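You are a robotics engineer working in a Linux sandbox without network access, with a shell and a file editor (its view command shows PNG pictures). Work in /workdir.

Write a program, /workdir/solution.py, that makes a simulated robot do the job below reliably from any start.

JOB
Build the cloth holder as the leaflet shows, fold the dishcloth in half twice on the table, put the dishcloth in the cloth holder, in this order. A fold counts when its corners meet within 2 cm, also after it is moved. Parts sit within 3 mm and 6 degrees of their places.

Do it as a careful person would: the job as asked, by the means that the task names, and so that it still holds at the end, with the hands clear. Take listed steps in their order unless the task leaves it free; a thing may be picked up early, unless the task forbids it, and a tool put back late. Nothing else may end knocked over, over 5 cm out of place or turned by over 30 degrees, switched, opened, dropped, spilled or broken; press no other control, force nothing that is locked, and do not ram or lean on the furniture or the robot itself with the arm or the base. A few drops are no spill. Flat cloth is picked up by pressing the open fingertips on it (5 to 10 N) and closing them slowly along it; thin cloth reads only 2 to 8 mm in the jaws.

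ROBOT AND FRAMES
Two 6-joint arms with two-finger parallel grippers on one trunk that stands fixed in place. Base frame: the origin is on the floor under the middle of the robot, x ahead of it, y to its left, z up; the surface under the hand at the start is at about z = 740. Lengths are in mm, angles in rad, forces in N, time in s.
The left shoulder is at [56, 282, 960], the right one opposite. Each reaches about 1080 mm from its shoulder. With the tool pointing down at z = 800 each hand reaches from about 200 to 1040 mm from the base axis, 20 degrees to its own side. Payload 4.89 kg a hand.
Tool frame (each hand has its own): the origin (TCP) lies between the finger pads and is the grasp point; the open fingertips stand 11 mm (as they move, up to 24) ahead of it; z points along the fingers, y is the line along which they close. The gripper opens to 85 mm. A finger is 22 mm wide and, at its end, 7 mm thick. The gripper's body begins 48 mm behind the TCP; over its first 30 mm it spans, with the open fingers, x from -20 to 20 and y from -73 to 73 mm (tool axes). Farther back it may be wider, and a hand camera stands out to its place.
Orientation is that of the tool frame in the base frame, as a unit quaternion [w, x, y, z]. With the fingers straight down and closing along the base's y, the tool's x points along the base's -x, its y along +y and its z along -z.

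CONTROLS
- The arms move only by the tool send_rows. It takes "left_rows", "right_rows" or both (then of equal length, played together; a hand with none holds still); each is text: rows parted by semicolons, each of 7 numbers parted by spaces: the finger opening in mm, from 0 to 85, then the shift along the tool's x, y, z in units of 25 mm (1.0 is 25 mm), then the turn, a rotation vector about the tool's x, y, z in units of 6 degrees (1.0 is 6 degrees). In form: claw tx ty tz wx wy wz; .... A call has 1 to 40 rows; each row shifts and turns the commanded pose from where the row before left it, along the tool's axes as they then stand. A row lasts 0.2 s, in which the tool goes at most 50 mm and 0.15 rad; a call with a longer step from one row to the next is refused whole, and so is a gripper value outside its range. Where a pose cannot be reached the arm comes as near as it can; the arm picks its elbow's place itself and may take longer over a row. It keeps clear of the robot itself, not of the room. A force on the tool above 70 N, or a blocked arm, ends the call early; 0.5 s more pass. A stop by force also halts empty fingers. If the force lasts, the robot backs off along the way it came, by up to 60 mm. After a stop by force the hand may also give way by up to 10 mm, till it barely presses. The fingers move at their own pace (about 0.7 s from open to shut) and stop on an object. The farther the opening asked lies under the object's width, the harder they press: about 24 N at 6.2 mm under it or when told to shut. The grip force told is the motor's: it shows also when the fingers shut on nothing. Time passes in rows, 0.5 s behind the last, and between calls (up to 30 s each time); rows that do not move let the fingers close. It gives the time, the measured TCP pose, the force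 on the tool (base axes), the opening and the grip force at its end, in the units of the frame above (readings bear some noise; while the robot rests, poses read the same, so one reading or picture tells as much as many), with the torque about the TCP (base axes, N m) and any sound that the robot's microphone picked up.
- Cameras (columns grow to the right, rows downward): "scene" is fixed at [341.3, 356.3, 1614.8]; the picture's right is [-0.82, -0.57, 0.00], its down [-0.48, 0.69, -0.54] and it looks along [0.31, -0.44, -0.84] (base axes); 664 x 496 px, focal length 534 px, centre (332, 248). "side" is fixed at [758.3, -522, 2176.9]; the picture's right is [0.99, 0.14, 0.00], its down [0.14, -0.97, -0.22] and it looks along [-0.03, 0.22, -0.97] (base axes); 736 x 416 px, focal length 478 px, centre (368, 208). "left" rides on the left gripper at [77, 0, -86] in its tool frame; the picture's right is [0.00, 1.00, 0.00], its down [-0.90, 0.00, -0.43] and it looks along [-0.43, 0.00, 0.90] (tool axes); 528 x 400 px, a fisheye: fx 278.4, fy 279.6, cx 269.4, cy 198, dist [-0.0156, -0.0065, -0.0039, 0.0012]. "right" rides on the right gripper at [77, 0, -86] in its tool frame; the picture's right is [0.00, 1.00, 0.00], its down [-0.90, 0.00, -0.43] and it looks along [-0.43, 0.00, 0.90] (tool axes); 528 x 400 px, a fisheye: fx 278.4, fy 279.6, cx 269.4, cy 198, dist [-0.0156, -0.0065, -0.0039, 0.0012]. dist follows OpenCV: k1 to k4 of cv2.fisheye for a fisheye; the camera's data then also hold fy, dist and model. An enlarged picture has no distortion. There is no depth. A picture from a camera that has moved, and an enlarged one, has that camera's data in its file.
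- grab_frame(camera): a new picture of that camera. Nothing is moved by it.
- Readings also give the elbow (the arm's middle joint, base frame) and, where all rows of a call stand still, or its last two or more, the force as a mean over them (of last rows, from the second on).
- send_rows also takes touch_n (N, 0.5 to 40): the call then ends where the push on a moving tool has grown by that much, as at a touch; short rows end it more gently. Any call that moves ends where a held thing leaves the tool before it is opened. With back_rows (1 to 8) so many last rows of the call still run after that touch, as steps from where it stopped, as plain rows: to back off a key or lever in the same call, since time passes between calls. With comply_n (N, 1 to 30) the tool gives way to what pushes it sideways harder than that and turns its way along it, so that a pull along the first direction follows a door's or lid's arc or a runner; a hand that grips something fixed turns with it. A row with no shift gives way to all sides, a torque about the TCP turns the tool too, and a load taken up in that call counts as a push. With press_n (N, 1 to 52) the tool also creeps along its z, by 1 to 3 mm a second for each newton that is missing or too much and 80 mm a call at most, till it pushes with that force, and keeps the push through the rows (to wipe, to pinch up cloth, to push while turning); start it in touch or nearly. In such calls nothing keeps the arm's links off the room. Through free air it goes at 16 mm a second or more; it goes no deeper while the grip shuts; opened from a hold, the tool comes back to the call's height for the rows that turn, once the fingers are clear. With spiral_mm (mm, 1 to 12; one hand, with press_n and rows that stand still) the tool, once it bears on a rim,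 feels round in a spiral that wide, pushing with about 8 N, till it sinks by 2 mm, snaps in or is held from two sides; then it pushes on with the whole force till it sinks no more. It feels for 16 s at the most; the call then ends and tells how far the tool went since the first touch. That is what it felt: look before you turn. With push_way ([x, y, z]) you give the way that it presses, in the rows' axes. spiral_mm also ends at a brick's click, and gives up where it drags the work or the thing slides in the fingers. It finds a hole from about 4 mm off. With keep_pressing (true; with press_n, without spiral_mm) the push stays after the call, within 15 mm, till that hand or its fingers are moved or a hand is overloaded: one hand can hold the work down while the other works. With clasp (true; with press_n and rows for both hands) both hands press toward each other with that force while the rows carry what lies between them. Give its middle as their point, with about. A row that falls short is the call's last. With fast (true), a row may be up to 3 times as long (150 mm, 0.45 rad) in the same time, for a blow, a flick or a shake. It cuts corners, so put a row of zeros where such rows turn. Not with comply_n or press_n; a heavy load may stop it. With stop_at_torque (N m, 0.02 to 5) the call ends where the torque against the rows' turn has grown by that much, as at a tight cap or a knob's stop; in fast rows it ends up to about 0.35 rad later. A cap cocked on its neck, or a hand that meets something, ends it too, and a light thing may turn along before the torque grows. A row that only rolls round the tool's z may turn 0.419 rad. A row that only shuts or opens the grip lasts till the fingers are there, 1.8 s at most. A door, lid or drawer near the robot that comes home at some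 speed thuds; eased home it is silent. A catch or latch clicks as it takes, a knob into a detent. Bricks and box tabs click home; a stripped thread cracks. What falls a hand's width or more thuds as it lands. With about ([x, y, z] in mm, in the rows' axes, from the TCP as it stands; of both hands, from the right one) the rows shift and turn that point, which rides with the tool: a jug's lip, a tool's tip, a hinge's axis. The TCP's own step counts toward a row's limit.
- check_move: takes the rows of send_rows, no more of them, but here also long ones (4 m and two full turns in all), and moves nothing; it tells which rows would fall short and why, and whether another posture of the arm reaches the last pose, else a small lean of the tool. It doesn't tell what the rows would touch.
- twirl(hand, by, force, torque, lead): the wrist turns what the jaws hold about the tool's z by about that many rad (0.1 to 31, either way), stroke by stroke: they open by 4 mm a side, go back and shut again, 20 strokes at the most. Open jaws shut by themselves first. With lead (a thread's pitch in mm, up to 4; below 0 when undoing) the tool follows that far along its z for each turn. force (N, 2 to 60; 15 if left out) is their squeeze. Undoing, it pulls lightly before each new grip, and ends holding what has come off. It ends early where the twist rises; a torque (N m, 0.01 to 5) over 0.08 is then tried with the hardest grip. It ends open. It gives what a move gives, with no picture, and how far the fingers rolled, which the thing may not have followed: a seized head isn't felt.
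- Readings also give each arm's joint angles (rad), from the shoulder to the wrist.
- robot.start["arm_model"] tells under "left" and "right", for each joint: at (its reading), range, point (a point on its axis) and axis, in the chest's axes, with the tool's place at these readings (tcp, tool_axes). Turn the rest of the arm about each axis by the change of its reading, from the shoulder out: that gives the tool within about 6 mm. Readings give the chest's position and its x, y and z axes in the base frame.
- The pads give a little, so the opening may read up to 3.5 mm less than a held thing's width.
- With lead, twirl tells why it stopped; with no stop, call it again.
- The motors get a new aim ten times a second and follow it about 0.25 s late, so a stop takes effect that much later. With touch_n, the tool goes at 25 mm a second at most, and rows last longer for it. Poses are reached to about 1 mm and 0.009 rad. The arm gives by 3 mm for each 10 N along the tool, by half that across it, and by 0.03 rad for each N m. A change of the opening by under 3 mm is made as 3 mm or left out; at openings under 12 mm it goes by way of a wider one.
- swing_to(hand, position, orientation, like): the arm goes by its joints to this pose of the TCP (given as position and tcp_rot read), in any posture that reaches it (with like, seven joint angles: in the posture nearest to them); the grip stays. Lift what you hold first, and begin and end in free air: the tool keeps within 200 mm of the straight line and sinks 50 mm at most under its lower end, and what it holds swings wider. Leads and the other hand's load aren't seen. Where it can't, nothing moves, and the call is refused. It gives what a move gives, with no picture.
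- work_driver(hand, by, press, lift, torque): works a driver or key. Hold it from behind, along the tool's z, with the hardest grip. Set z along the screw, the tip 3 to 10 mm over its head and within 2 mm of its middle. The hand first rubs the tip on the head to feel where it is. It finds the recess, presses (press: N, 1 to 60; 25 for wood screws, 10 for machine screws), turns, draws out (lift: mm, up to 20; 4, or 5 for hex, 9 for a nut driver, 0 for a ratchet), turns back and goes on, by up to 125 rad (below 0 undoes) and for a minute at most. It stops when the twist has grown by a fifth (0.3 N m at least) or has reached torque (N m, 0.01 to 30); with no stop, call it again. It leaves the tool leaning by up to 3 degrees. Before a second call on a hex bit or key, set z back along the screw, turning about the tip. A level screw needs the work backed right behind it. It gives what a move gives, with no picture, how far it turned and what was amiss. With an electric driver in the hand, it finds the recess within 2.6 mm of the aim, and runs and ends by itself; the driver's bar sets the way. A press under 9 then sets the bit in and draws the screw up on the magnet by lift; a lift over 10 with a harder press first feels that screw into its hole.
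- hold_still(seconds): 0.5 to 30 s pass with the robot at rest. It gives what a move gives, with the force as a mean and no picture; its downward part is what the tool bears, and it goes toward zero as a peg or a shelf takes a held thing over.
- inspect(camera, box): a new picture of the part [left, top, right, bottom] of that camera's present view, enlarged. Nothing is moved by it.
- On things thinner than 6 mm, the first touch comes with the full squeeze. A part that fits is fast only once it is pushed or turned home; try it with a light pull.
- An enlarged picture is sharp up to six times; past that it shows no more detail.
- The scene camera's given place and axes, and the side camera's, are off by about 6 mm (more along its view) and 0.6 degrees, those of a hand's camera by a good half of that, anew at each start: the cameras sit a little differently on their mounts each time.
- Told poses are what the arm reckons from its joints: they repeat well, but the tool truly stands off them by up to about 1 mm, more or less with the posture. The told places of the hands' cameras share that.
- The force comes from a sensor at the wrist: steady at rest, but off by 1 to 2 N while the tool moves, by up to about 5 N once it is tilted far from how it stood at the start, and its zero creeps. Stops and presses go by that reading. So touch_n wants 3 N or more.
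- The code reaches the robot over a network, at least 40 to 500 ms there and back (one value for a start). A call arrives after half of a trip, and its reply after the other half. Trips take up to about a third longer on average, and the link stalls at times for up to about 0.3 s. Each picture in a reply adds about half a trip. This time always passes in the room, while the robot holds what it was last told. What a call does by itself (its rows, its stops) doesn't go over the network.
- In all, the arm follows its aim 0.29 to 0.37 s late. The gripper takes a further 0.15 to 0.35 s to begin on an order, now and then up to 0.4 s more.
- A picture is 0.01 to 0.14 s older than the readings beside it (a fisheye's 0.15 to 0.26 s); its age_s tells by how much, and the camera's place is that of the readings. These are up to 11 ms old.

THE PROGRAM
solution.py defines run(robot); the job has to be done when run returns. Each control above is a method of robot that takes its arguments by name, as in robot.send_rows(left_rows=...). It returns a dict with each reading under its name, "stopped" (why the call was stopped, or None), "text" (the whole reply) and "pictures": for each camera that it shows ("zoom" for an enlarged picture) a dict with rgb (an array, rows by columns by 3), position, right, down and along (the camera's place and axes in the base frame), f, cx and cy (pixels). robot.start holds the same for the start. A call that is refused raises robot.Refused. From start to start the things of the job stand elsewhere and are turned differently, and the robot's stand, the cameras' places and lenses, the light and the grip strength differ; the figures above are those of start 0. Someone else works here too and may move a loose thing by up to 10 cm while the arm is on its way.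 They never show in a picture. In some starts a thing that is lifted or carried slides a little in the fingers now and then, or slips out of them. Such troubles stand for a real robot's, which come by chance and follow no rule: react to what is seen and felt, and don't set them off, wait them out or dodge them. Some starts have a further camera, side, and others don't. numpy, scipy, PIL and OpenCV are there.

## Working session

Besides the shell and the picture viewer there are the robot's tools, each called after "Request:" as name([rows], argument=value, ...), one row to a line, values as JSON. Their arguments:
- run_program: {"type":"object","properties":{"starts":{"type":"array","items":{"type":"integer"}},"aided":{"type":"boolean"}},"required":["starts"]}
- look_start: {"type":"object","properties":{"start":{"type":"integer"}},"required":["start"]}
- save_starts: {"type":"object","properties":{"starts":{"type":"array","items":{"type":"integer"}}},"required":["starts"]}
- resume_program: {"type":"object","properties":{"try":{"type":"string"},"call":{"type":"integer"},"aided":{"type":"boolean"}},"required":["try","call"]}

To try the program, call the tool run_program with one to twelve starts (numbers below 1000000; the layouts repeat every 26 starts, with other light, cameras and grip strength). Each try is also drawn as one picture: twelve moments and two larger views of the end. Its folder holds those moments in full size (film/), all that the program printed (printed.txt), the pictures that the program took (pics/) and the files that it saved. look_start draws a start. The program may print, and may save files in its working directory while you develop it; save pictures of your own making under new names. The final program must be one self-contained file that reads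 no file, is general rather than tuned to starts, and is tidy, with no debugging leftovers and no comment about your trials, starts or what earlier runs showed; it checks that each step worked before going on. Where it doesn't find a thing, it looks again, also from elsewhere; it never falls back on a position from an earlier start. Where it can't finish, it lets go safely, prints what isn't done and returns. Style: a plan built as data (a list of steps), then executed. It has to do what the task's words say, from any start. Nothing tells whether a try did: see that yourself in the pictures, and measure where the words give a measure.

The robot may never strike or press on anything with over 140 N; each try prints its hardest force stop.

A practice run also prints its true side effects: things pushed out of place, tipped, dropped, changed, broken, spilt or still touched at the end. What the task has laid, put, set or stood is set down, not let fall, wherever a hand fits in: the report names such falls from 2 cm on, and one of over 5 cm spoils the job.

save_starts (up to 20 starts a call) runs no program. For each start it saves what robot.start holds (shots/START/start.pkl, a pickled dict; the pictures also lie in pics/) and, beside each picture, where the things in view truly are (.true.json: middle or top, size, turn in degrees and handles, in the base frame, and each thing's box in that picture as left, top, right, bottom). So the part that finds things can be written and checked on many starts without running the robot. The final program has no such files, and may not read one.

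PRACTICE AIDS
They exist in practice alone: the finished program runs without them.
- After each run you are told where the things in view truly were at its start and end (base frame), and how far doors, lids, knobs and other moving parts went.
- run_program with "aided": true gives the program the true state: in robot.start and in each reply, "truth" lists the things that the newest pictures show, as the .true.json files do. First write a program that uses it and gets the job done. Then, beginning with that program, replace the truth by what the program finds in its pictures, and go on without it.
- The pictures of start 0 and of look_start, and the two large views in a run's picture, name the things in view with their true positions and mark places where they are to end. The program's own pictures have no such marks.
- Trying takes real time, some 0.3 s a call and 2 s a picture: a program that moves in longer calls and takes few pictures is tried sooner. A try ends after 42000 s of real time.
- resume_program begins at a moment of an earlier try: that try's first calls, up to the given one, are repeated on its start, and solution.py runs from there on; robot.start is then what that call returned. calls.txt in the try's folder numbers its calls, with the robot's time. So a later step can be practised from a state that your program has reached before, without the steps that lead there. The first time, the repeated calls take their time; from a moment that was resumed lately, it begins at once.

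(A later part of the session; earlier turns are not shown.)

```bash
cd /workdir; ls dev dev/src; cat dev/mk.sh; wc -l dev/src/*; cat dev/src/a_core.py
```

```text
dev:
bl.py
c_bench_rock.bak
cal.pkl
cl.py
colstat.py
drop.py
e1.py
e10.py
e11.py
e12.py
e13.py
e14.py
e15.py
e16.py
e2.py
e3.py
e4.py
e5.py
e6.py
e7.py
e8.py
e9.py
ed.py
f10.py
f2.py
f3.py
f4.py
f5.py
f6.py
f7.py
f8.py
f9.py
fast.py
fs.py
geo.py
hk.py
hook.py
lay.py
lg.py
mk.sh
nobuild.py
nocloth.py
res.py
sheet.py
shim.py
show.py
sm.py
src
src_pinch2
src_sideD
t1.py
t2.py
t3.py
t4.py
t5.py
t6.py
t7.py
t8.py
tap.py
tile.py
truths.py
v.py
x14.py
xc.py
xd.py
xe.py
xf.py
xlib.py

dev/src:
a_core.py
b_vision.py
c_bench.py
d_build.py
e_cloth.py
z_plan.py
#!/bin/sh
cd /workdir
if [ "$1" = final ]; then cat dev/src/*.py > solution.py; else cat dev/src/*.py dev/tap.py dev/hook.py "$@" > solution.py; fi
python3 -m pyflakes solution.py 2>/dev/null; python3 -c "compile(open('solution.py').read(),'s','exec')"; wc -l solution.py
  282 dev/src/a_core.py
  398 dev/src/b_vision.py
  216 dev/src/c_bench.py
  320 dev/src/d_build.py
  188 dev/src/e_cloth.py
   64 dev/src/z_plan.py
 1468 total
"""Builds the cloth holder, folds the dishcloth in half twice and lays it in the holder.

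Everything is found with the two hand cameras. Lengths are in mm and angles in rad, in the base frame.
"""
import cv2
import numpy as np
from scipy import ndimage
from scipy.optimize import least_squares
from scipy.spatial.transform import Rotation

HANDS = ('left', 'right')
UP = np.array([0.0, 0.0, 1.0])
TABLE = 740.0
TRAVEL = TABLE + 150        # TCP height at which an empty hand clears the parts
WRIST_TO_TCP = 242.0
WRIST_REACH = 892.0         # safe distance of the wrist from the arm's first joint
FINGER_LINE = 0.06          # slope of the camera ray below which the fingers hide the view
SIGHT = 0.12                # angle from the tool's z to the middle of the free view


class Trouble(Exception):
    """A step went wrong; another attempt may mend it."""


# ---------------------------------------------------------------- geometry

def turn(rotvec):
    return Rotation.from_rotvec(rotvec).as_matrix()


def heading(angle):
    return np.array([np.cos(angle), np.sin(angle), 0.0])


def bearing(vector):
    return np.arctan2(vector[1], vector[0])


def unit(vector):
    return vector / np.linalg.norm(vector, axis=-1, keepdims=True)


def at_height(point, z):
    return np.array([point[0], point[1], z])


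def flat_distance(a, b):
    return np.hypot(a[0] - b[0], a[1] - b[1])


def wrap(angle, period=2 * np.pi):
    return (angle + period / 2) % period - period / 2


def pointing_down(yaw=0.0, lean=0.0, toward=0.0):
    """Tool axes with the fingers down, turned by yaw, their tips then leant toward a bearing."""
    return turn(lean * heading(toward - np.pi / 2)) @ turn(yaw * UP) @ np.diag([-1.0, 1.0, -1.0])


def tip_ahead(opening):
    """How far the fingertips stand ahead of the TCP."""
    return np.interp(opening, [0, 14, 36, 50, 70, 85], [24, 23.6, 21, 18.5, 15, 11])


def by_tips(tips, axes, opening=0):
    """The pose of the TCP that puts the fingertips at a place."""
    return tips - tip_ahead(opening) * axes[:, 2], axes


# ---------------------------------------------------------------- pictures

class View:
    """A picture with its camera; mount is the shift and turn by which the camera sits off its told pose."""

    def __init__(self, picture, mount, white=128):
        self.lens = picture
        self.rgb = np.float32(np.asarray(picture['rgb']) / white * 128)
        self.told = np.array(picture['position'], float)
        self.axes = np.column_stack([picture['right'], picture['down'], picture['along']])
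        self.mount = mount

    @property
    def eye(self):
        return self.told + self.axes @ self.mount[:3]

    def local(self, points, mount=None):
        mount = self.mount if mount is None else mount
        return ((points - self.told) @ self.axes - mount[:3]) @ turn(mount[3:])

    def in_line(self, point, others):
        """Tells whether the line of sight through a point passes close by one of some others."""
        return any(np.linalg.norm(np.cross(unit(point - self.eye), other - self.eye)) < 25 for other in others)

    def pixels(self, local):
        x, y, z = np.moveaxis(local, -1, 0)
        lens = self.lens
        if lens.get('model') == 'fisheye':
            radius = np.hypot(x, y) + 1e-9
            angle = np.minimum(np.arctan2(radius, z), 1.5)
            scale = angle * np.polyval([*lens['dist'][::-1], 1], angle ** 2) / radius
        else:
            scale = 1 / np.maximum(z, 1e-3)
        return lens['cx'] + lens['f'] * x * scale, lens['cy'] + lens.get('fy', lens['f']) * y * scale

    def sample(self, points, past_fingers=False):
        """The colours at a grid of points in the room, and which of these points are in free view."""
        local = self.local(points)
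        u, v = self.pixels(local)
        height, width = self.rgb.shape[:2]
        seen = (u > 1) & (u < width - 2) & (v > 1) & (v < height - 2)
        seen &= local[..., 2] > 0.55 * np.linalg.norm(local, axis=-1)
        if not past_fingers:
            seen &= local[..., 1] < FINGER_LINE * local[..., 2]
        return cv2.remap(self.rgb, np.float32(u - 0.5), np.float32(v - 0.5), cv2.INTER_LINEAR), seen


# ---------------------------------------------------------------- the robot

class Arms:
    """Moves the hands through poses of the base frame and takes pictures with their cameras."""

    def __init__(self, robot):
        self.robot = robot
        self.reading = robot.start
        self.claw = {hand: 85.0 for hand in HANDS}
        self.pinning = None
        self.mount = {hand: np.zeros(6) for hand in HANDS}
        self.white = {hand: 128 for hand in HANDS}
        self.first_view, self.camera, self.shoulder = {}, {}, {}
        for hand in HANDS:
            view = self.first_view[hand] = View(robot.start['pictures'][hand], self.mount[hand])
            position, axes = self.pose(hand)
            self.camera[hand] = axes.T @ (view.told - position), axes.T @ view.axes
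            self.shoulder[hand] = np.add(robot.start['chest position'], robot.start['arm_model'][hand]['point'][0])

    def pose(self, hand):
        w, x, y, z = self.reading[hand + '_tcp_rot']
        return np.array(self.reading[hand + '_position'], float), Rotation.from_quat([x, y, z, w]).as_matrix()

    def position(self, hand):
        return self.pose(hand)[0]

    def width(self, hand):
        return self.reading[hand + '_width']

    def force(self, hand):
        return np.array(self.reading[hand + '_wrist_force'])

    def slack(self, hand, position, axes):
        """How much reach the arm has to spare at a pose."""
        return WRIST_REACH - np.linalg.norm(position - WRIST_TO_TCP * axes[:, 2] - self.shoulder[hand])

    def rows(self, hand, track):
        position, axes = self.pose(hand)
        rows = []
        for next_position, next_axes, claw in track:
            shift = axes.T @ (next_position - position) / 25
            twist = Rotation.from_matrix(axes.T @ next_axes).as_rotvec() / np.radians(6)
            rows.append(' '.join('%.5f' % value for value in (claw, *shift, *twist)))
            position, axes = next_position, next_axes
        return ';'.join(rows)

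    def play(self, tracks, **options):
        """Plays (position, axes, opening) rows for one hand or both; tells whether they ran unstopped."""
        for first in range(0, max(map(len, tracks.values())), 40):
            parts = {hand: track[first:first + 40] for hand, track in tracks.items()}
            rows = {hand + '_rows': self.rows(hand, part) for hand, part in parts.items()}
            self.reading = self.robot.send_rows(**rows, **options)
            self.claw.update({hand: part[-1][2] for hand, part in parts.items()})
            if self.reading['stopped']:
                return False
        return True

    def tracks(self, ways, step, claw=None):
        """Rows that lead each hand straight from one (position, axes) of its way to the next."""
        here = {hand: self.pose(hand) for hand in ways}
        tracks = {hand: [] for hand in ways}
        for goals in zip(*ways.values()):
            legs = {hand: (goal[0] - here[hand][0], Rotation.from_matrix(here[hand][1].T @ goal[1]).as_rotvec())
                    for hand, goal in zip(ways, goals)}
            count = 1 + int(max(max(np.linalg.norm(shift) / step, np.linalg.norm(twist) / 0.14)
                                for shift, twist in legs.values()))
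            for hand, (shift, twist) in legs.items():
                opening = self.claw[hand] if claw is None else claw
                tracks[hand] += [(here[hand][0] + t * shift, here[hand][1] @ turn(t * twist), opening)
                                 for t in np.arange(1, count + 1) / count]
            here = dict(zip(ways, goals))
        return tracks

    def follow(self, ways, step=45, claw=None):
        """Leads the hands along their ways through free air and makes sure that they arrive."""
        for _ in range(2):
            if not self.play(self.tracks(ways, step, claw)):
                raise Trouble('a move was %s' % self.reading['stopped'])
            miss = max(np.linalg.norm(self.position(hand) - way[-1][0]) for hand, way in ways.items())
            if miss < 4:
                return
            if miss > 20:
                break
            ways = {hand: way[-1:] for hand, way in ways.items()}
        raise Trouble('a hand did not reach its place')

    def move(self, hand, position, axes=None, **options):
        self.follow({hand: [(position, self.pose(hand)[1] if axes is None else axes)]}, **options)

    def way_over(self, hand, position, axes, height=TRAVEL):
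        """A way that rises to a height, crosses and sinks; the wrist turns by way of its rest position."""
        here, here_axes = self.pose(hand)
        start = at_height(here, max(here[2], height))
        end = at_height(position, max(position[2], height))
        yaws = [wrap(bearing(a[:, 1] + np.cross(a[:, 0], UP)) - np.pi / 2) for a in (here_axes, axes)]
        if abs(yaws[1] - yaws[0]) > 2.5:
            halfway = pointing_down(np.mean(yaws))
        else:
            halfway = here_axes @ turn(Rotation.from_matrix(here_axes.T @ axes).as_rotvec() / 2)
        return [(start, here_axes), ((start + end) / 2, halfway), (end, axes), (position, axes)]

    def park(self, *hands):
        """Takes hands out to their own sides, clear of the work and of the other arm."""
        places = {hand: self.shoulder[hand] * (1, 1.65, 1) + (370, 0, 0) for hand in hands}
        ways = {hand: self.way_over(hand, place, pointing_down()) for hand, place in places.items()
                if flat_distance(self.position(hand), place) > 30}
        if ways:
            self.follow(ways)

    def travel(self, hand, position, axes, height=TRAVEL, **options):
        """Takes one hand over the table to a pose, after the other has made room if it is in the way."""
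        other = HANDS[hand == 'left']
        outward = np.sign(self.shoulder[other][1])
        if (self.position(other)[1] - position[1]) * outward < 330 and other != self.pinning:
            self.park(other)
        self.follow({hand: self.way_over(hand, position, axes, height)}, **options)

    def lower(self, hand, goal, axes=None, force=5, step=3):
        """Feels its way down to a position; tells whether it came to bear on something."""
        way = {hand: [(goal, self.pose(hand)[1] if axes is None else axes)]}
        unloaded = self.force(hand)
        for _ in range(3):
            arrived = self.play(self.tracks(way, step), touch_n=force)
            bearing_on = np.linalg.norm(self.force(hand) - unloaded) > (3 if arrived else 1.5)
            if arrived or bearing_on:
                return bearing_on
        return True

    def rise(self, hand):
        """Lifts an open hand off whatever it bears on; if the arm gets no farther, the hand turns upright."""
        position, axes = self.pose(hand)
        for goal_axes in (axes, axes, turn(np.cross(UP, axes[:, 2])) @ axes):
            if self.position(hand)[2] < TRAVEL - 5:
                self.play(self.tracks({hand: [(at_height(position, TRAVEL), goal_axes)]}, 20))

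    def grip(self, hands, openings, **options):
        return self.play({hand: [(*self.pose(hand), opening) for opening in openings] for hand in hands}, **options)

    def snap(self, hand, target=None, radius=None):
        """The whole picture of a hand's camera, or an enlarged one of a target."""
        if target is None:
            return View(self.robot.grab_frame(camera=hand)['pictures'][hand], self.mount[hand], self.white[hand])
        position, axes = self.pose(hand)
        place, camera_axes = self.camera[hand]
        whole = self.first_view[hand]
        local = ((target - position) @ axes - place) @ camera_axes
        size = np.array(whole.rgb.shape[1::-1])
        middle = np.clip(whole.pixels(local), 20, size - 20)
        half = whole.lens['f'] * np.arctan(radius / np.linalg.norm(local))
        box = [int(value) for value in (*np.maximum(middle - half, 0), *np.minimum(middle + half, size))]
        return View(self.robot.inspect(camera=hand, box=box)['pictures']['zoom'], self.mount[hand], self.white[hand])

    def viewpoint(self, hand, target, distance, yaw=0.0, slant=0.0):
        """A pose that puts the target in the middle of the free view, as steep as the arm's reach allows."""
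        sight = np.array([-np.sin(SIGHT), 0, np.cos(SIGHT)])
        outward = bearing(target - self.shoulder[hand])
        for lean in np.arange(0, 0.9, 0.05):
            axes = turn(lean * heading(outward - np.pi / 2)) @ pointing_down(yaw, slant, yaw)
            position = target - axes @ (self.camera[hand][0] + distance * sight)
            if self.slack(hand, position, axes) > 10:
                break
        return position, axes

    def look(self, hand, target, radius, distance, yaw=0.0, slant=0.0):
        self.travel(hand, *self.viewpoint(hand, target, distance, yaw, slant))
        return self.snap(hand, target, radius) if radius else self.snap(hand)
```

```bash
cd /workdir; cat dev/src/c_bench.py; cat dev/src/z_plan.py
```

```text
# ---------------------------------------------------------------- what is known of the table

class Bench:
    """The robot together with what it has last seen of the things on the table."""

    def __init__(self, robot):
        self.arms = Arms(robot)
        self.edge = None        # x of the table's front edge
        self.cloth = None       # the cloth's top layer
        self.folds = 0
        self.board = None       # the middle of the board that the parts come on
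        self.base = None
        self.home = None        # where the base is to stand
        self.posts = []         # loose standing posts
        self.rails = []         # loose rails
        self.filled = set()     # the sockets that have got their posts
        self.railed = set()     # the sides that have got their rails
        self.lost = []          # where parts went missing, the latest first

    def nearer_hand(self, point):
        return min(HANDS, key=lambda hand: flat_distance(self.arms.shoulder[hand], point))

    def reaches(self, hand, point):
        return self.arms.slack(hand, at_height(point, TABLE + 130), pointing_down()) > 0

    def taker(self, point):
        """The hand that is to take something at a point: the left one if it reaches there."""
        for hand in HANDS:
            if self.reaches(hand, point):
                return hand
        raise Trouble('a part is out of reach')

    def socket(self, corner):
        return self.base.at(SOCKET * corner[0], SOCKET * corner[1])

    def search(self, finder, first_places, distance, name):
        """Looks at the likeliest places and then all over the work area until the finder finds something."""
        sweep = [at_height((self.edge + x, self.cloth.middle[1] + y), TABLE)
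                 for x in (130, 300) for y in (-250, 0, 250, -500, 500)]
        for place in [place for place in first_places if place is not None] + sweep:
            place = at_height(place, BOARD)
            view = self.arms.look(self.nearer_hand(place), place, 0.48 * distance, distance)
            found = finder(view, place)
            if found:
                return found
        raise Trouble('no %s was found' % name)


def survey(bench):
    """Finds the cloth, the table's edge, the holder's base and the board from high above."""
    arms = bench.arms
    seen_at = spot_cloth(arms.first_view.values())
    for x, y in ((650, 0), (850, 0), (500, 0), (650, -200), (650, 200), (750, 0)):
        middle = np.array([x, y, CLOTH_TOP]) if seen_at is None else seen_at
        arms.follow({hand: arms.way_over(hand, *arms.viewpoint(hand, middle + (0, aside, 0), 560), TABLE + 320)
                     for hand, aside in zip(HANDS, (170, -280))})
        pictures = {hand: arms.snap(hand).lens for hand in HANDS}
        seen_at = spot_cloth([View(pictures[hand], arms.mount[hand]) for hand in HANDS])
        if seen_at is not None and flat_distance(seen_at, middle) < 30:
            break
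    else:
        raise Trouble('the dishcloth was not found')
    arms.white = {hand: table_white(View(pictures[hand], arms.mount[hand])) for hand in HANDS}
    views = [View(pictures[hand], arms.mount[hand], arms.white[hand]) for hand in HANDS]
    bench.cloth = find_cloth(views[:1], seen_at, 260)
    bench.edge = find_table_edge(views, seen_at)
    if bench.cloth is None or bench.edge is None:
        raise Trouble('the outline of the dishcloth or the edge of the table was not seen')
    bench.board, bench.home = spot_board(views, bench.edge), base_goal(bench)
    bench.base = find_base(views[:1], seen_at + (0, 250, 0), (350, 400)) or find_base(views, seen_at, (350, 800))
    if bench.base is None:
        bench.base = bench.search(lambda view, place: find_base([view], place, 350), [], 500, 'base')


def locate_base(bench):
    """Looks at the base from above, searches for it if it is gone, and returns the view."""
    for _ in range(3):
        expected = bench.base.position
        view = bench.arms.look('left', expected, 190, 380)
        bench.base = (find_base([view], expected, 280) or
                      bench.search(lambda view, place: find_base([view], place, 350), [expected], 500, 'base'))
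        if flat_distance(bench.base.position, expected) < 45:
            return view
    raise Trouble('the base does not stay in view')


def calibrate(bench, hand):
    """Works out how a hand's camera really sits, from three views of the base."""
    if hand == 'left':
        locate_base(bench)
    base = base_part(bench.base.position, bench.base.yaw)
    views = [bench.arms.look(hand, base.position, 170, distance, yaw, slant)
             for distance, yaw, slant in ((260, -1.3, 0.15), (360, 0, 0), (260, 1.3, 0.15))]
    fit([base], views, (8, 5, 3, 2), bench.arms.mount[hand])
    if base.support < 0.45:
        bench.arms.mount[hand][:] = 0
        make_room(bench)
        raise Trouble('the views of the base do not agree')


# ---------------------------------------------------------------- making room

CORNERS = ((1, 1), (-1, 1), (1, -1), (-1, -1))      # along the base's axes: back or front, left or right
RELAY = (-1, -1)            # the socket that both hands reach
FOLDING_ROOM = 50.0         # between the cloth and the holder
NEAREST_HOME = 610.0        # the least x of the holder at which a slanting hand can back out of it


def base_goal(bench):
    """Where the base is square to the table, clear of the cloth and within reach of both hands."""
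    cloth_side = np.percentile(bench.cloth.outline[:, 1], 90) + HEM
    return base_part((max(bench.edge + BASE_HALF + 35, NEAREST_HOME), cloth_side + FOLDING_ROOM + BASE_HALF), 0)


def base_gap(bench, points):
    """How far points are from the base; below zero where they lie over it."""
    return np.abs(((points - bench.base.position) @ bench.base.axes)[..., :2]).max(axis=-1) - BASE_HALF


def pin_cloth(bench):
    """Holds the cloth down with the right hand beside the place where it touches the base, if it does."""
    arms, cloth = bench.arms, bench.cloth
    touching = cloth.outline[base_gap(bench, cloth.outline) < HEM + 12]
    if arms.pinning or not len(touching):
        return
    spots = np.linspace(touching.mean(axis=0), 2 * cloth.middle - touching.mean(axis=0), 60)
    spot = spots[np.argmax(np.minimum(base_gap(bench, spots), 62))]
    arms.travel('right', at_height(spot, TABLE + 45), pointing_down(np.pi / 2), claw=85)
    arms.lower('right', at_height(spot, TABLE + 5))
    if arms.position('right')[2] > FLOOR + tip_ahead(85) - 3:
        raise Trouble('something lies where the dishcloth is to be held')
    arms.grip(['right'], [85] * 4, press_n=25, keep_pressing=True)
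    arms.pinning = 'right'


def unpin_cloth(bench):
    if bench.arms.pinning:
        bench.arms.pinning = None
        bench.arms.rise('right')
        locate_cloth(bench)


def work_loose(bench, unloaded):
    """Rocks the held base until the pinned cloth no longer pulls at it, and lays the cloth back."""
    arms = bench.arms
    position, axes = arms.pose('left')
    for _ in range(10):
        pull = unloaded[1] - arms.force('left')[1]
        if pull > 6:
            position[1] += 6 if pull < 15 else 3
            rocking = [(position + shift, axes) for shift in ((20, 0, 0), (-25, 0, 0), (20, 0, 0), (-5, 4, 0))]
            arms.play(arms.tracks({'left': rocking}, 20))
    arms.grip(['left'], [52])
    unpin_cloth(bench)
    slide_cloth(bench, -55, -25, (-10, 0))


def drag_base(bench, corner, goal):
    """Takes the base by a socket and slides it toward a pose."""
    arms, yaw = bench.arms, wrap(bench.base.yaw, np.pi / 2)
    swing = np.clip(wrap(goal.yaw - bench.base.yaw), -0.8, 0.8)
    start = bench.socket(corner) + 26.5 * UP
    end = goal.at(SOCKET * corner[0], SOCKET * corner[1], 26.5)
    arms.travel('left', start + 65 * UP, pointing_down(yaw), claw=52)
    if arms.lower('left', start, step=5):
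        raise Trouble('something is in the way at the socket')
    unloaded = arms.force('left')
    arms.grip(['left'], [35, 0])
    if abs(arms.width('left') - 22) < 4 and arms.play(arms.tracks({'left': [(end, pointing_down(yaw + swing))]}, 8)):
        bench.base = goal
        if arms.pinning and unloaded[1] - arms.force('left')[1] > 8:
            return work_loose(bench, unloaded)
    arms.grip(['left'], [52])


def slide_base(bench, goal, tolerance=14):
    for _ in range(8):
        locate_base(bench)
        shifts = {corner: flat_distance(goal.at(SOCKET * corner[0], SOCKET * corner[1]), bench.socket(corner))
                  for corner in CORNERS}
        if max(shifts.values()) < tolerance:
            return unpin_cloth(bench)
        pin_cloth(bench)
        free = [corner for corner in CORNERS if bench.reaches('left', bench.socket(corner))
                and not (bench.arms.pinning and bench.socket(corner)[1] < bench.base.position[1] + 20)]
        if not free:
            raise Trouble('no socket is free to take the base by')
        drag_base(bench, max(free, key=shifts.get), goal)
    raise Trouble('the base does not come to its place')


def make_room(bench):
    """Slides the base to its place; if the cloth hangs on to it, the base is pulled farther aside first."""
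    slide_base(bench, bench.home)
    if base_gap(bench, bench.cloth.outline).min() < HEM + 8:
        slide_base(bench, base_part(bench.home.at(0, 30), 0))
        raise Trouble('the dishcloth hung on to the base')


def locate_cloth(bench):
    """Looks from above at the cloth's top layer and at the table's edge before it."""
    middle, level, distance = bench.cloth.middle, CLOTH_LEVELS[bench.folds], (440, 440, 300)[bench.folds]
    for extra in (0, 100, 100, 100):
        view = bench.arms.look('right', at_height(middle, level), 0.48 * (distance + extra), distance + extra)
        sheet = find_cloth([view], at_height(middle, level), 280)
        if sheet:
            bench.cloth = sheet
            edge = find_table_edge([view], np.array([bench.edge + 25, sheet.middle[1], TABLE]))
            if edge is not None and abs(edge - bench.edge) < 15:
                bench.edge = edge
            return
        middle, = bench.search(lambda view, place: [spot for spot in [spot_cloth([view])] if spot is not None],
                               [middle], 560, 'dishcloth')
    raise Trouble('the outline of the dishcloth was not seen')


# ---------------------------------------------------------------- the plan

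def stand_clear(bench):
    bench.arms.park(*HANDS)


PLAN = [
    ('find the things', survey),
    ('slide the base clear of the dishcloth', make_room),
    ('calibrate the left camera', calibrate, 'left'),
    ('calibrate the right camera', calibrate, 'right'),
    ('set the back left post', fit_post, (1, 1)),
    ('set the front left post', fit_post, (-1, 1)),
    ('set the back right post', fit_post, (1, -1)),
    ('set the front right post', fit_post, (-1, -1)),
    ('put on the left rail', fit_rail, (0, 1)),
    ('put on the right rail', fit_rail, (0, -1)),
    ('put on the back rail', fit_rail, (1, 0)),
    ('fold the dishcloth in half', first_fold),
    ('turn its end to the front', turn_cloth, np.pi / 2),
    ('fold it in half again', second_fold),
    ('turn its corners to the front right', turn_cloth, -3 * np.pi / 4),
    ('lay it into the holder', stow_cloth),
    ('take the hands clear', stand_clear),
]
ATTEMPTS = 8


def let_go(bench):
    """Sets down whatever a hand still holds, opens it and lifts it clear."""
    arms = bench.arms
    bench.posts, bench.rails = [], []
    for hand in HANDS:
        if arms.claw[hand] == 0:
            bench.lost.insert(0, arms.position(hand))
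            if arms.width(hand) > 1.5:
                arms.lower(hand, at_height(arms.position(hand), TABLE + 25), step=5)
            arms.grip([hand], [40])
        arms.rise(hand)
    unpin_cloth(bench)


def carry_out(bench, name, action, *arguments):
    for _ in range(ATTEMPTS):
        try:
            action(bench, *arguments)
            return True
        except (Trouble, ValueError, bench.arms.robot.Refused) as trouble:
            print('%s: %s' % (name, trouble))
        try:
            let_go(bench)
        except (Trouble, ValueError, bench.arms.robot.Refused) as trouble:
            print('letting go: %s' % trouble)
    return False


def run(robot):
    bench = Bench(robot)
    for index, step in enumerate(PLAN):
        if not carry_out(bench, *step):
            print('Not done: ' + '; '.join(name for name, *_ in PLAN[index:]))
            return
```

```bash
cd /workdir; cat dev/src/e_cloth.py
```

```text
# ---------------------------------------------------------------- the dishcloth

FOLDED_SIDES = {1: (299, 154, 308, 156), 2: (142, 155, 149, 149)}       # of the top layer, by the number of folds
SIDE_PLAY = {1: (14, 12, 14, 12), 2: (20, 20, 20, 13)}      # beyond this, corners miss each other by over 2 cm
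LAYING_WAY = ((60, 190), (60, 135), (40, 103), (-10, 65), (-47, 28), (-50, 15))     # fingertips: depth, height


def holds_cloth(arms, hand):
    return arms.claw[hand] == 0 and arms.width(hand) > 2.6


def stroke(bench, hand, spot, yaw, end, end_yaw, opening):
    """Presses the fingertips lightly on the cloth and draws it along."""
    arms = bench.arms
    arms.travel(hand, spot + 45 * UP, pointing_down(yaw), claw=opening)
    if not arms.lower(hand, at_height(spot, TABLE + 10)):
        raise Trouble('the fingers did not come down on the dishcloth')
    arms.grip([hand], [opening] * 3, press_n=4)
    arms.play(arms.tracks({hand: [(at_height(end, arms.position(hand)[2]), pointing_down(end_yaw))]}, 8), press_n=4)


def smooth_cloth(bench):
    """Strokes outward the corner of the open cloth that has drawn in the most."""
    cloth = bench.cloth
    square = cloth.middle + np.array([(x, y, 0) for x, y in Sheet.ORDER]) @ turn(-cloth.yaw * UP) * CLOTH_SIDE / 2
    corner, place = max(zip(cloth.corners, square), key=lambda pair: (pair[1] - pair[0]) @ (pair[1] - cloth.middle))
    outward = unit(place - cloth.middle)
    pull = place - corner + 20 * unit(place - corner) + 8 * outward
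    spot = corner - 30 * outward
    stroke(bench, bench.nearer_hand(spot), spot, 0, spot + pull, 0, 20)


def cloth_lane(bench):
    """The y of the cloth's place beside the holder."""
    return bench.base.position[1] - BASE_HALF - FOLDING_ROOM - CLOTH_SIDE / 2


def slide_cloth(bench, least, most, aside=(-10, 30)):
    """Draws the cloth smooth and square beside the holder, until it stands so far over the table's edge."""
    for _ in range(7):
        locate_cloth(bench)
        cloth = bench.cloth
        near = cloth.corners[:2].mean(axis=0)
        goal = np.array([bench.edge - least - 4, np.clip(near[1], *np.add(aside, cloth_lane(bench))), near[2]])
        if not least < bench.edge - near[0] < most or abs(goal[1] - near[1]) > 12 or abs(cloth.yaw) > 0.07:
            inset, yaw = ((45, 0), (150, np.pi / 2), (70, 0))[bench.folds]
            stroke(bench, 'right', near + inset * heading(cloth.yaw), yaw + cloth.yaw, goal + (inset, 0, 0), yaw, 70)
            cloth.middle += goal - near
        elif not bench.folds and cloth.sides.min() < CLOTH_SIDE - 9:
            smooth_cloth(bench)
        else:
            return
    raise Trouble('the dishcloth does not come to lie smooth in its place')


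def turn_cloth(bench, open_side):
    """Turns the folded cloth on the table by quarter turns until its open side faces a bearing."""
    for _ in range(4):
        cloth = bench.cloth
        quarters = np.round(wrap(open_side - cloth.open_side + cloth.yaw) / (np.pi / 2))
        if quarters == 0:
            return
        yaw, end_yaw = (0, np.pi / 2) if quarters > 0 else (np.pi / 2, 0)
        end = np.array([bench.edge + CLOTH_SIDE / 2 / bench.folds, cloth_lane(bench), cloth.middle[2]])
        stroke(bench, 'right', cloth.middle, yaw + cloth.yaw, end, end_yaw, 80)
        cloth.middle = end
        locate_cloth(bench)
    raise Trouble('the dishcloth does not turn')


def pinch(bench, spots, yaw, opening=46):
    """Presses open fingertips on the cloth and closes them along it; a hand leans where it could not reach."""
    arms, ways = bench.arms, {}
    for hand, spot in spots.items():
        leans = sorted(np.arange(-0.5, 0.51, 0.05), key=abs)
        poses = [by_tips(at_height(spot, TABLE + 30), pointing_down(yaw, lean, yaw), opening) for lean in leans]
        ways[hand] = arms.way_over(hand, *max(poses, key=lambda pose: min(arms.slack(hand, *pose), -18)))
    arms.follow(ways, claw=opening)
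    for hand in spots:
        arms.lower(hand, arms.position(hand) - 35 * UP)
    arms.grip(spots, [opening] * 2 + list(np.linspace(opening, 0, 8)) + [0] * 2, press_n=7)
    if not all(holds_cloth(arms, hand) for hand in spots):
        raise Trouble('the dishcloth was not pinched')


def take_at_edge(bench, hand, y):
    """Scoops up the cloth where it stands over the table's edge and grips its faces; returns the hand's yaw."""
    arms, yaw = bench.arms, -np.pi / 2 if hand == 'left' else np.pi / 2
    grasp, axes = by_tips(np.array([bench.edge + 10, y, TABLE + 13]), pointing_down(yaw, np.pi / 4))
    arms.travel(hand, grasp + (-21, 0, -15), axes, claw=80, step=25)
    arms.move(hand, grasp + (8, 0, -15), step=10)
    arms.grip([hand], [66])
    arms.move(hand, grasp, step=5)
    arms.grip([hand], [35, 0])
    if not holds_cloth(arms, hand):
        raise Trouble('the dishcloth was not gripped')
    return yaw


def swing_over(bench, ends, end_axes):
    """Swings held cloth over in an arc until the fingertips stand at their ends."""
    arms, arcs = bench.arms, {}
    for hand, end in ends.items():
        position, axes = arms.pose(hand)
        start = position + tip_ahead(0) * axes[:, 2]
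        twist = Rotation.from_matrix(axes.T @ end_axes).as_rotvec()
        arcs[hand] = [by_tips(start + (end - start) * (1 - np.cos(a)) / 2 + 85 * np.sin(a) * UP,
                              axes @ turn(twist * a / np.pi)) for a in np.linspace(0, np.pi, 11)[1:]]
    if not arms.play(arms.tracks(arcs, 15)) or not all(holds_cloth(arms, hand) for hand in ends):
        reached = np.argmin([np.linalg.norm(arms.position(hand) - position) for position, _ in arcs[hand]])
        arms.follow({hand: way[reached::-1] for hand, way in arcs.items()}, step=15)
        raise Trouble('the dishcloth slipped from the fingers')
    bench.folds += 1
    bench.cloth.middle += at_height(end - start, 0) / 4


def check_fold(bench):
    """Corners that miss each other make a side of the top layer longer or shorter."""
    locate_cloth(bench)
    if (np.abs(bench.cloth.sides - FOLDED_SIDES[bench.folds]) > SIDE_PLAY[bench.folds]).any():
        raise Trouble('the corners of the dishcloth do not meet')


def first_fold(bench):
    """Folds the far half of the cloth onto the near half, a corner in each hand, and sweeps the corners flat."""
    if bench.folds == 0:
        slide_cloth(bench, -6, 12, (-10, 0))
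        near_left, near_right, far_right, far_left = bench.cloth.corners
        yaw = bench.cloth.yaw
        frame = turn(yaw * UP)
        pinch(bench, {'left': far_left + frame @ (-18, -24, 0), 'right': far_right + frame @ (-18, 24, 0)},
              yaw + np.pi / 2)
        ends = {'left': near_left + frame @ (48, -22, 17), 'right': near_right + frame @ (72, 38, 17)}
        swing_over(bench, ends, pointing_down(yaw + np.pi / 2, 0.6, yaw))
        bench.arms.grip(HANDS, [15, 30, 30])
        sweeping = pointing_down(yaw + np.pi / 2, 0.35, yaw)
        bench.arms.follow({hand: [by_tips(end + frame @ shift, sweeping) for shift in ((-55, 0, 12), (-58, 0, 60))]
                           for hand, end in ends.items()}, step=10)
    check_fold(bench)


def second_fold(bench):
    """Folds the near end of the halved cloth onto its far end; one finger stays on it as the jaws open."""
    if bench.folds == 1:
        lane = cloth_lane(bench)
        in_reach = any(bench.reaches(hand, (bench.edge + CLOTH_SIDE - 25, lane)) for hand in HANDS)
        slide_cloth(bench, 8, 17, (-10, 10) if in_reach else [np.copysign(65, lane)] * 2)
        near_left, near_right, far_right, far_left = bench.cloth.corners
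        twist = 2 * bearing(far_left - near_left)
        end = far_left + turn(twist * UP) @ (-36, -73, 9)
        hand = bench.taker(end)
        axes = pointing_down(take_at_edge(bench, hand, near_left[1] - 76) + twist)
        swing_over(bench, {hand: end}, axes)
        bench.arms.grip([hand], [15])
        bench.arms.play({hand: [(*by_tips(end + (wider / 2, 0, 0), axes, 15 + wider), 20 + wider)
                                for wider in range(0, 50, 5)]})
    check_fold(bench)


def carry_cloth(bench):
    """Takes the folded cloth beside its corners and lays it into the holder."""
    arms = bench.arms
    slide_cloth(bench, 16, 27)
    locate_base(bench)
    take_at_edge(bench, 'left', bench.cloth.corners[1, 1] + 38)
    grasp, axes = arms.pose('left')
    way = [by_tips(bench.base.at(depth, -27, height), bench.base.axes @ axes) for depth, height in LAYING_WAY]
    arms.follow({'left': [(grasp + (20, 0, 70), axes), (grasp + (90, 0, 215), axes), way[0]]}, step=25)
    arms.follow({'left': way[1:]}, step=15)
    position, axes = arms.pose('left')
    upper = axes[:, 1] * np.sign(axes[2, 1])
    arms.play({'left': [(position + upper * (opening - 10) / 2, axes, opening) for opening in (20, 30, 40, 50, 50)]})
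    arms.move('left', arms.position('left') + bench.base.axes @ (-50, 0, 32), step=6)


def stow_cloth(bench):
    """Brings the folded cloth into the holder, and nudges it if it lies against a side."""
    for _ in range(4):
        cloth = find_cloth([locate_base(bench)], bench.base.at(0, 0, 23), 170)
        if cloth is None or base_gap(bench, cloth.middle) > 0:
            carry_cloth(bench)
        elif base_gap(bench, cloth.corners).max() > -15:
            stroke(bench, 'left', cloth.middle, cloth.yaw, bench.base.position, bench.base.yaw, 50)
        else:
            return
    raise Trouble('the dishcloth does not lie in the holder')
```

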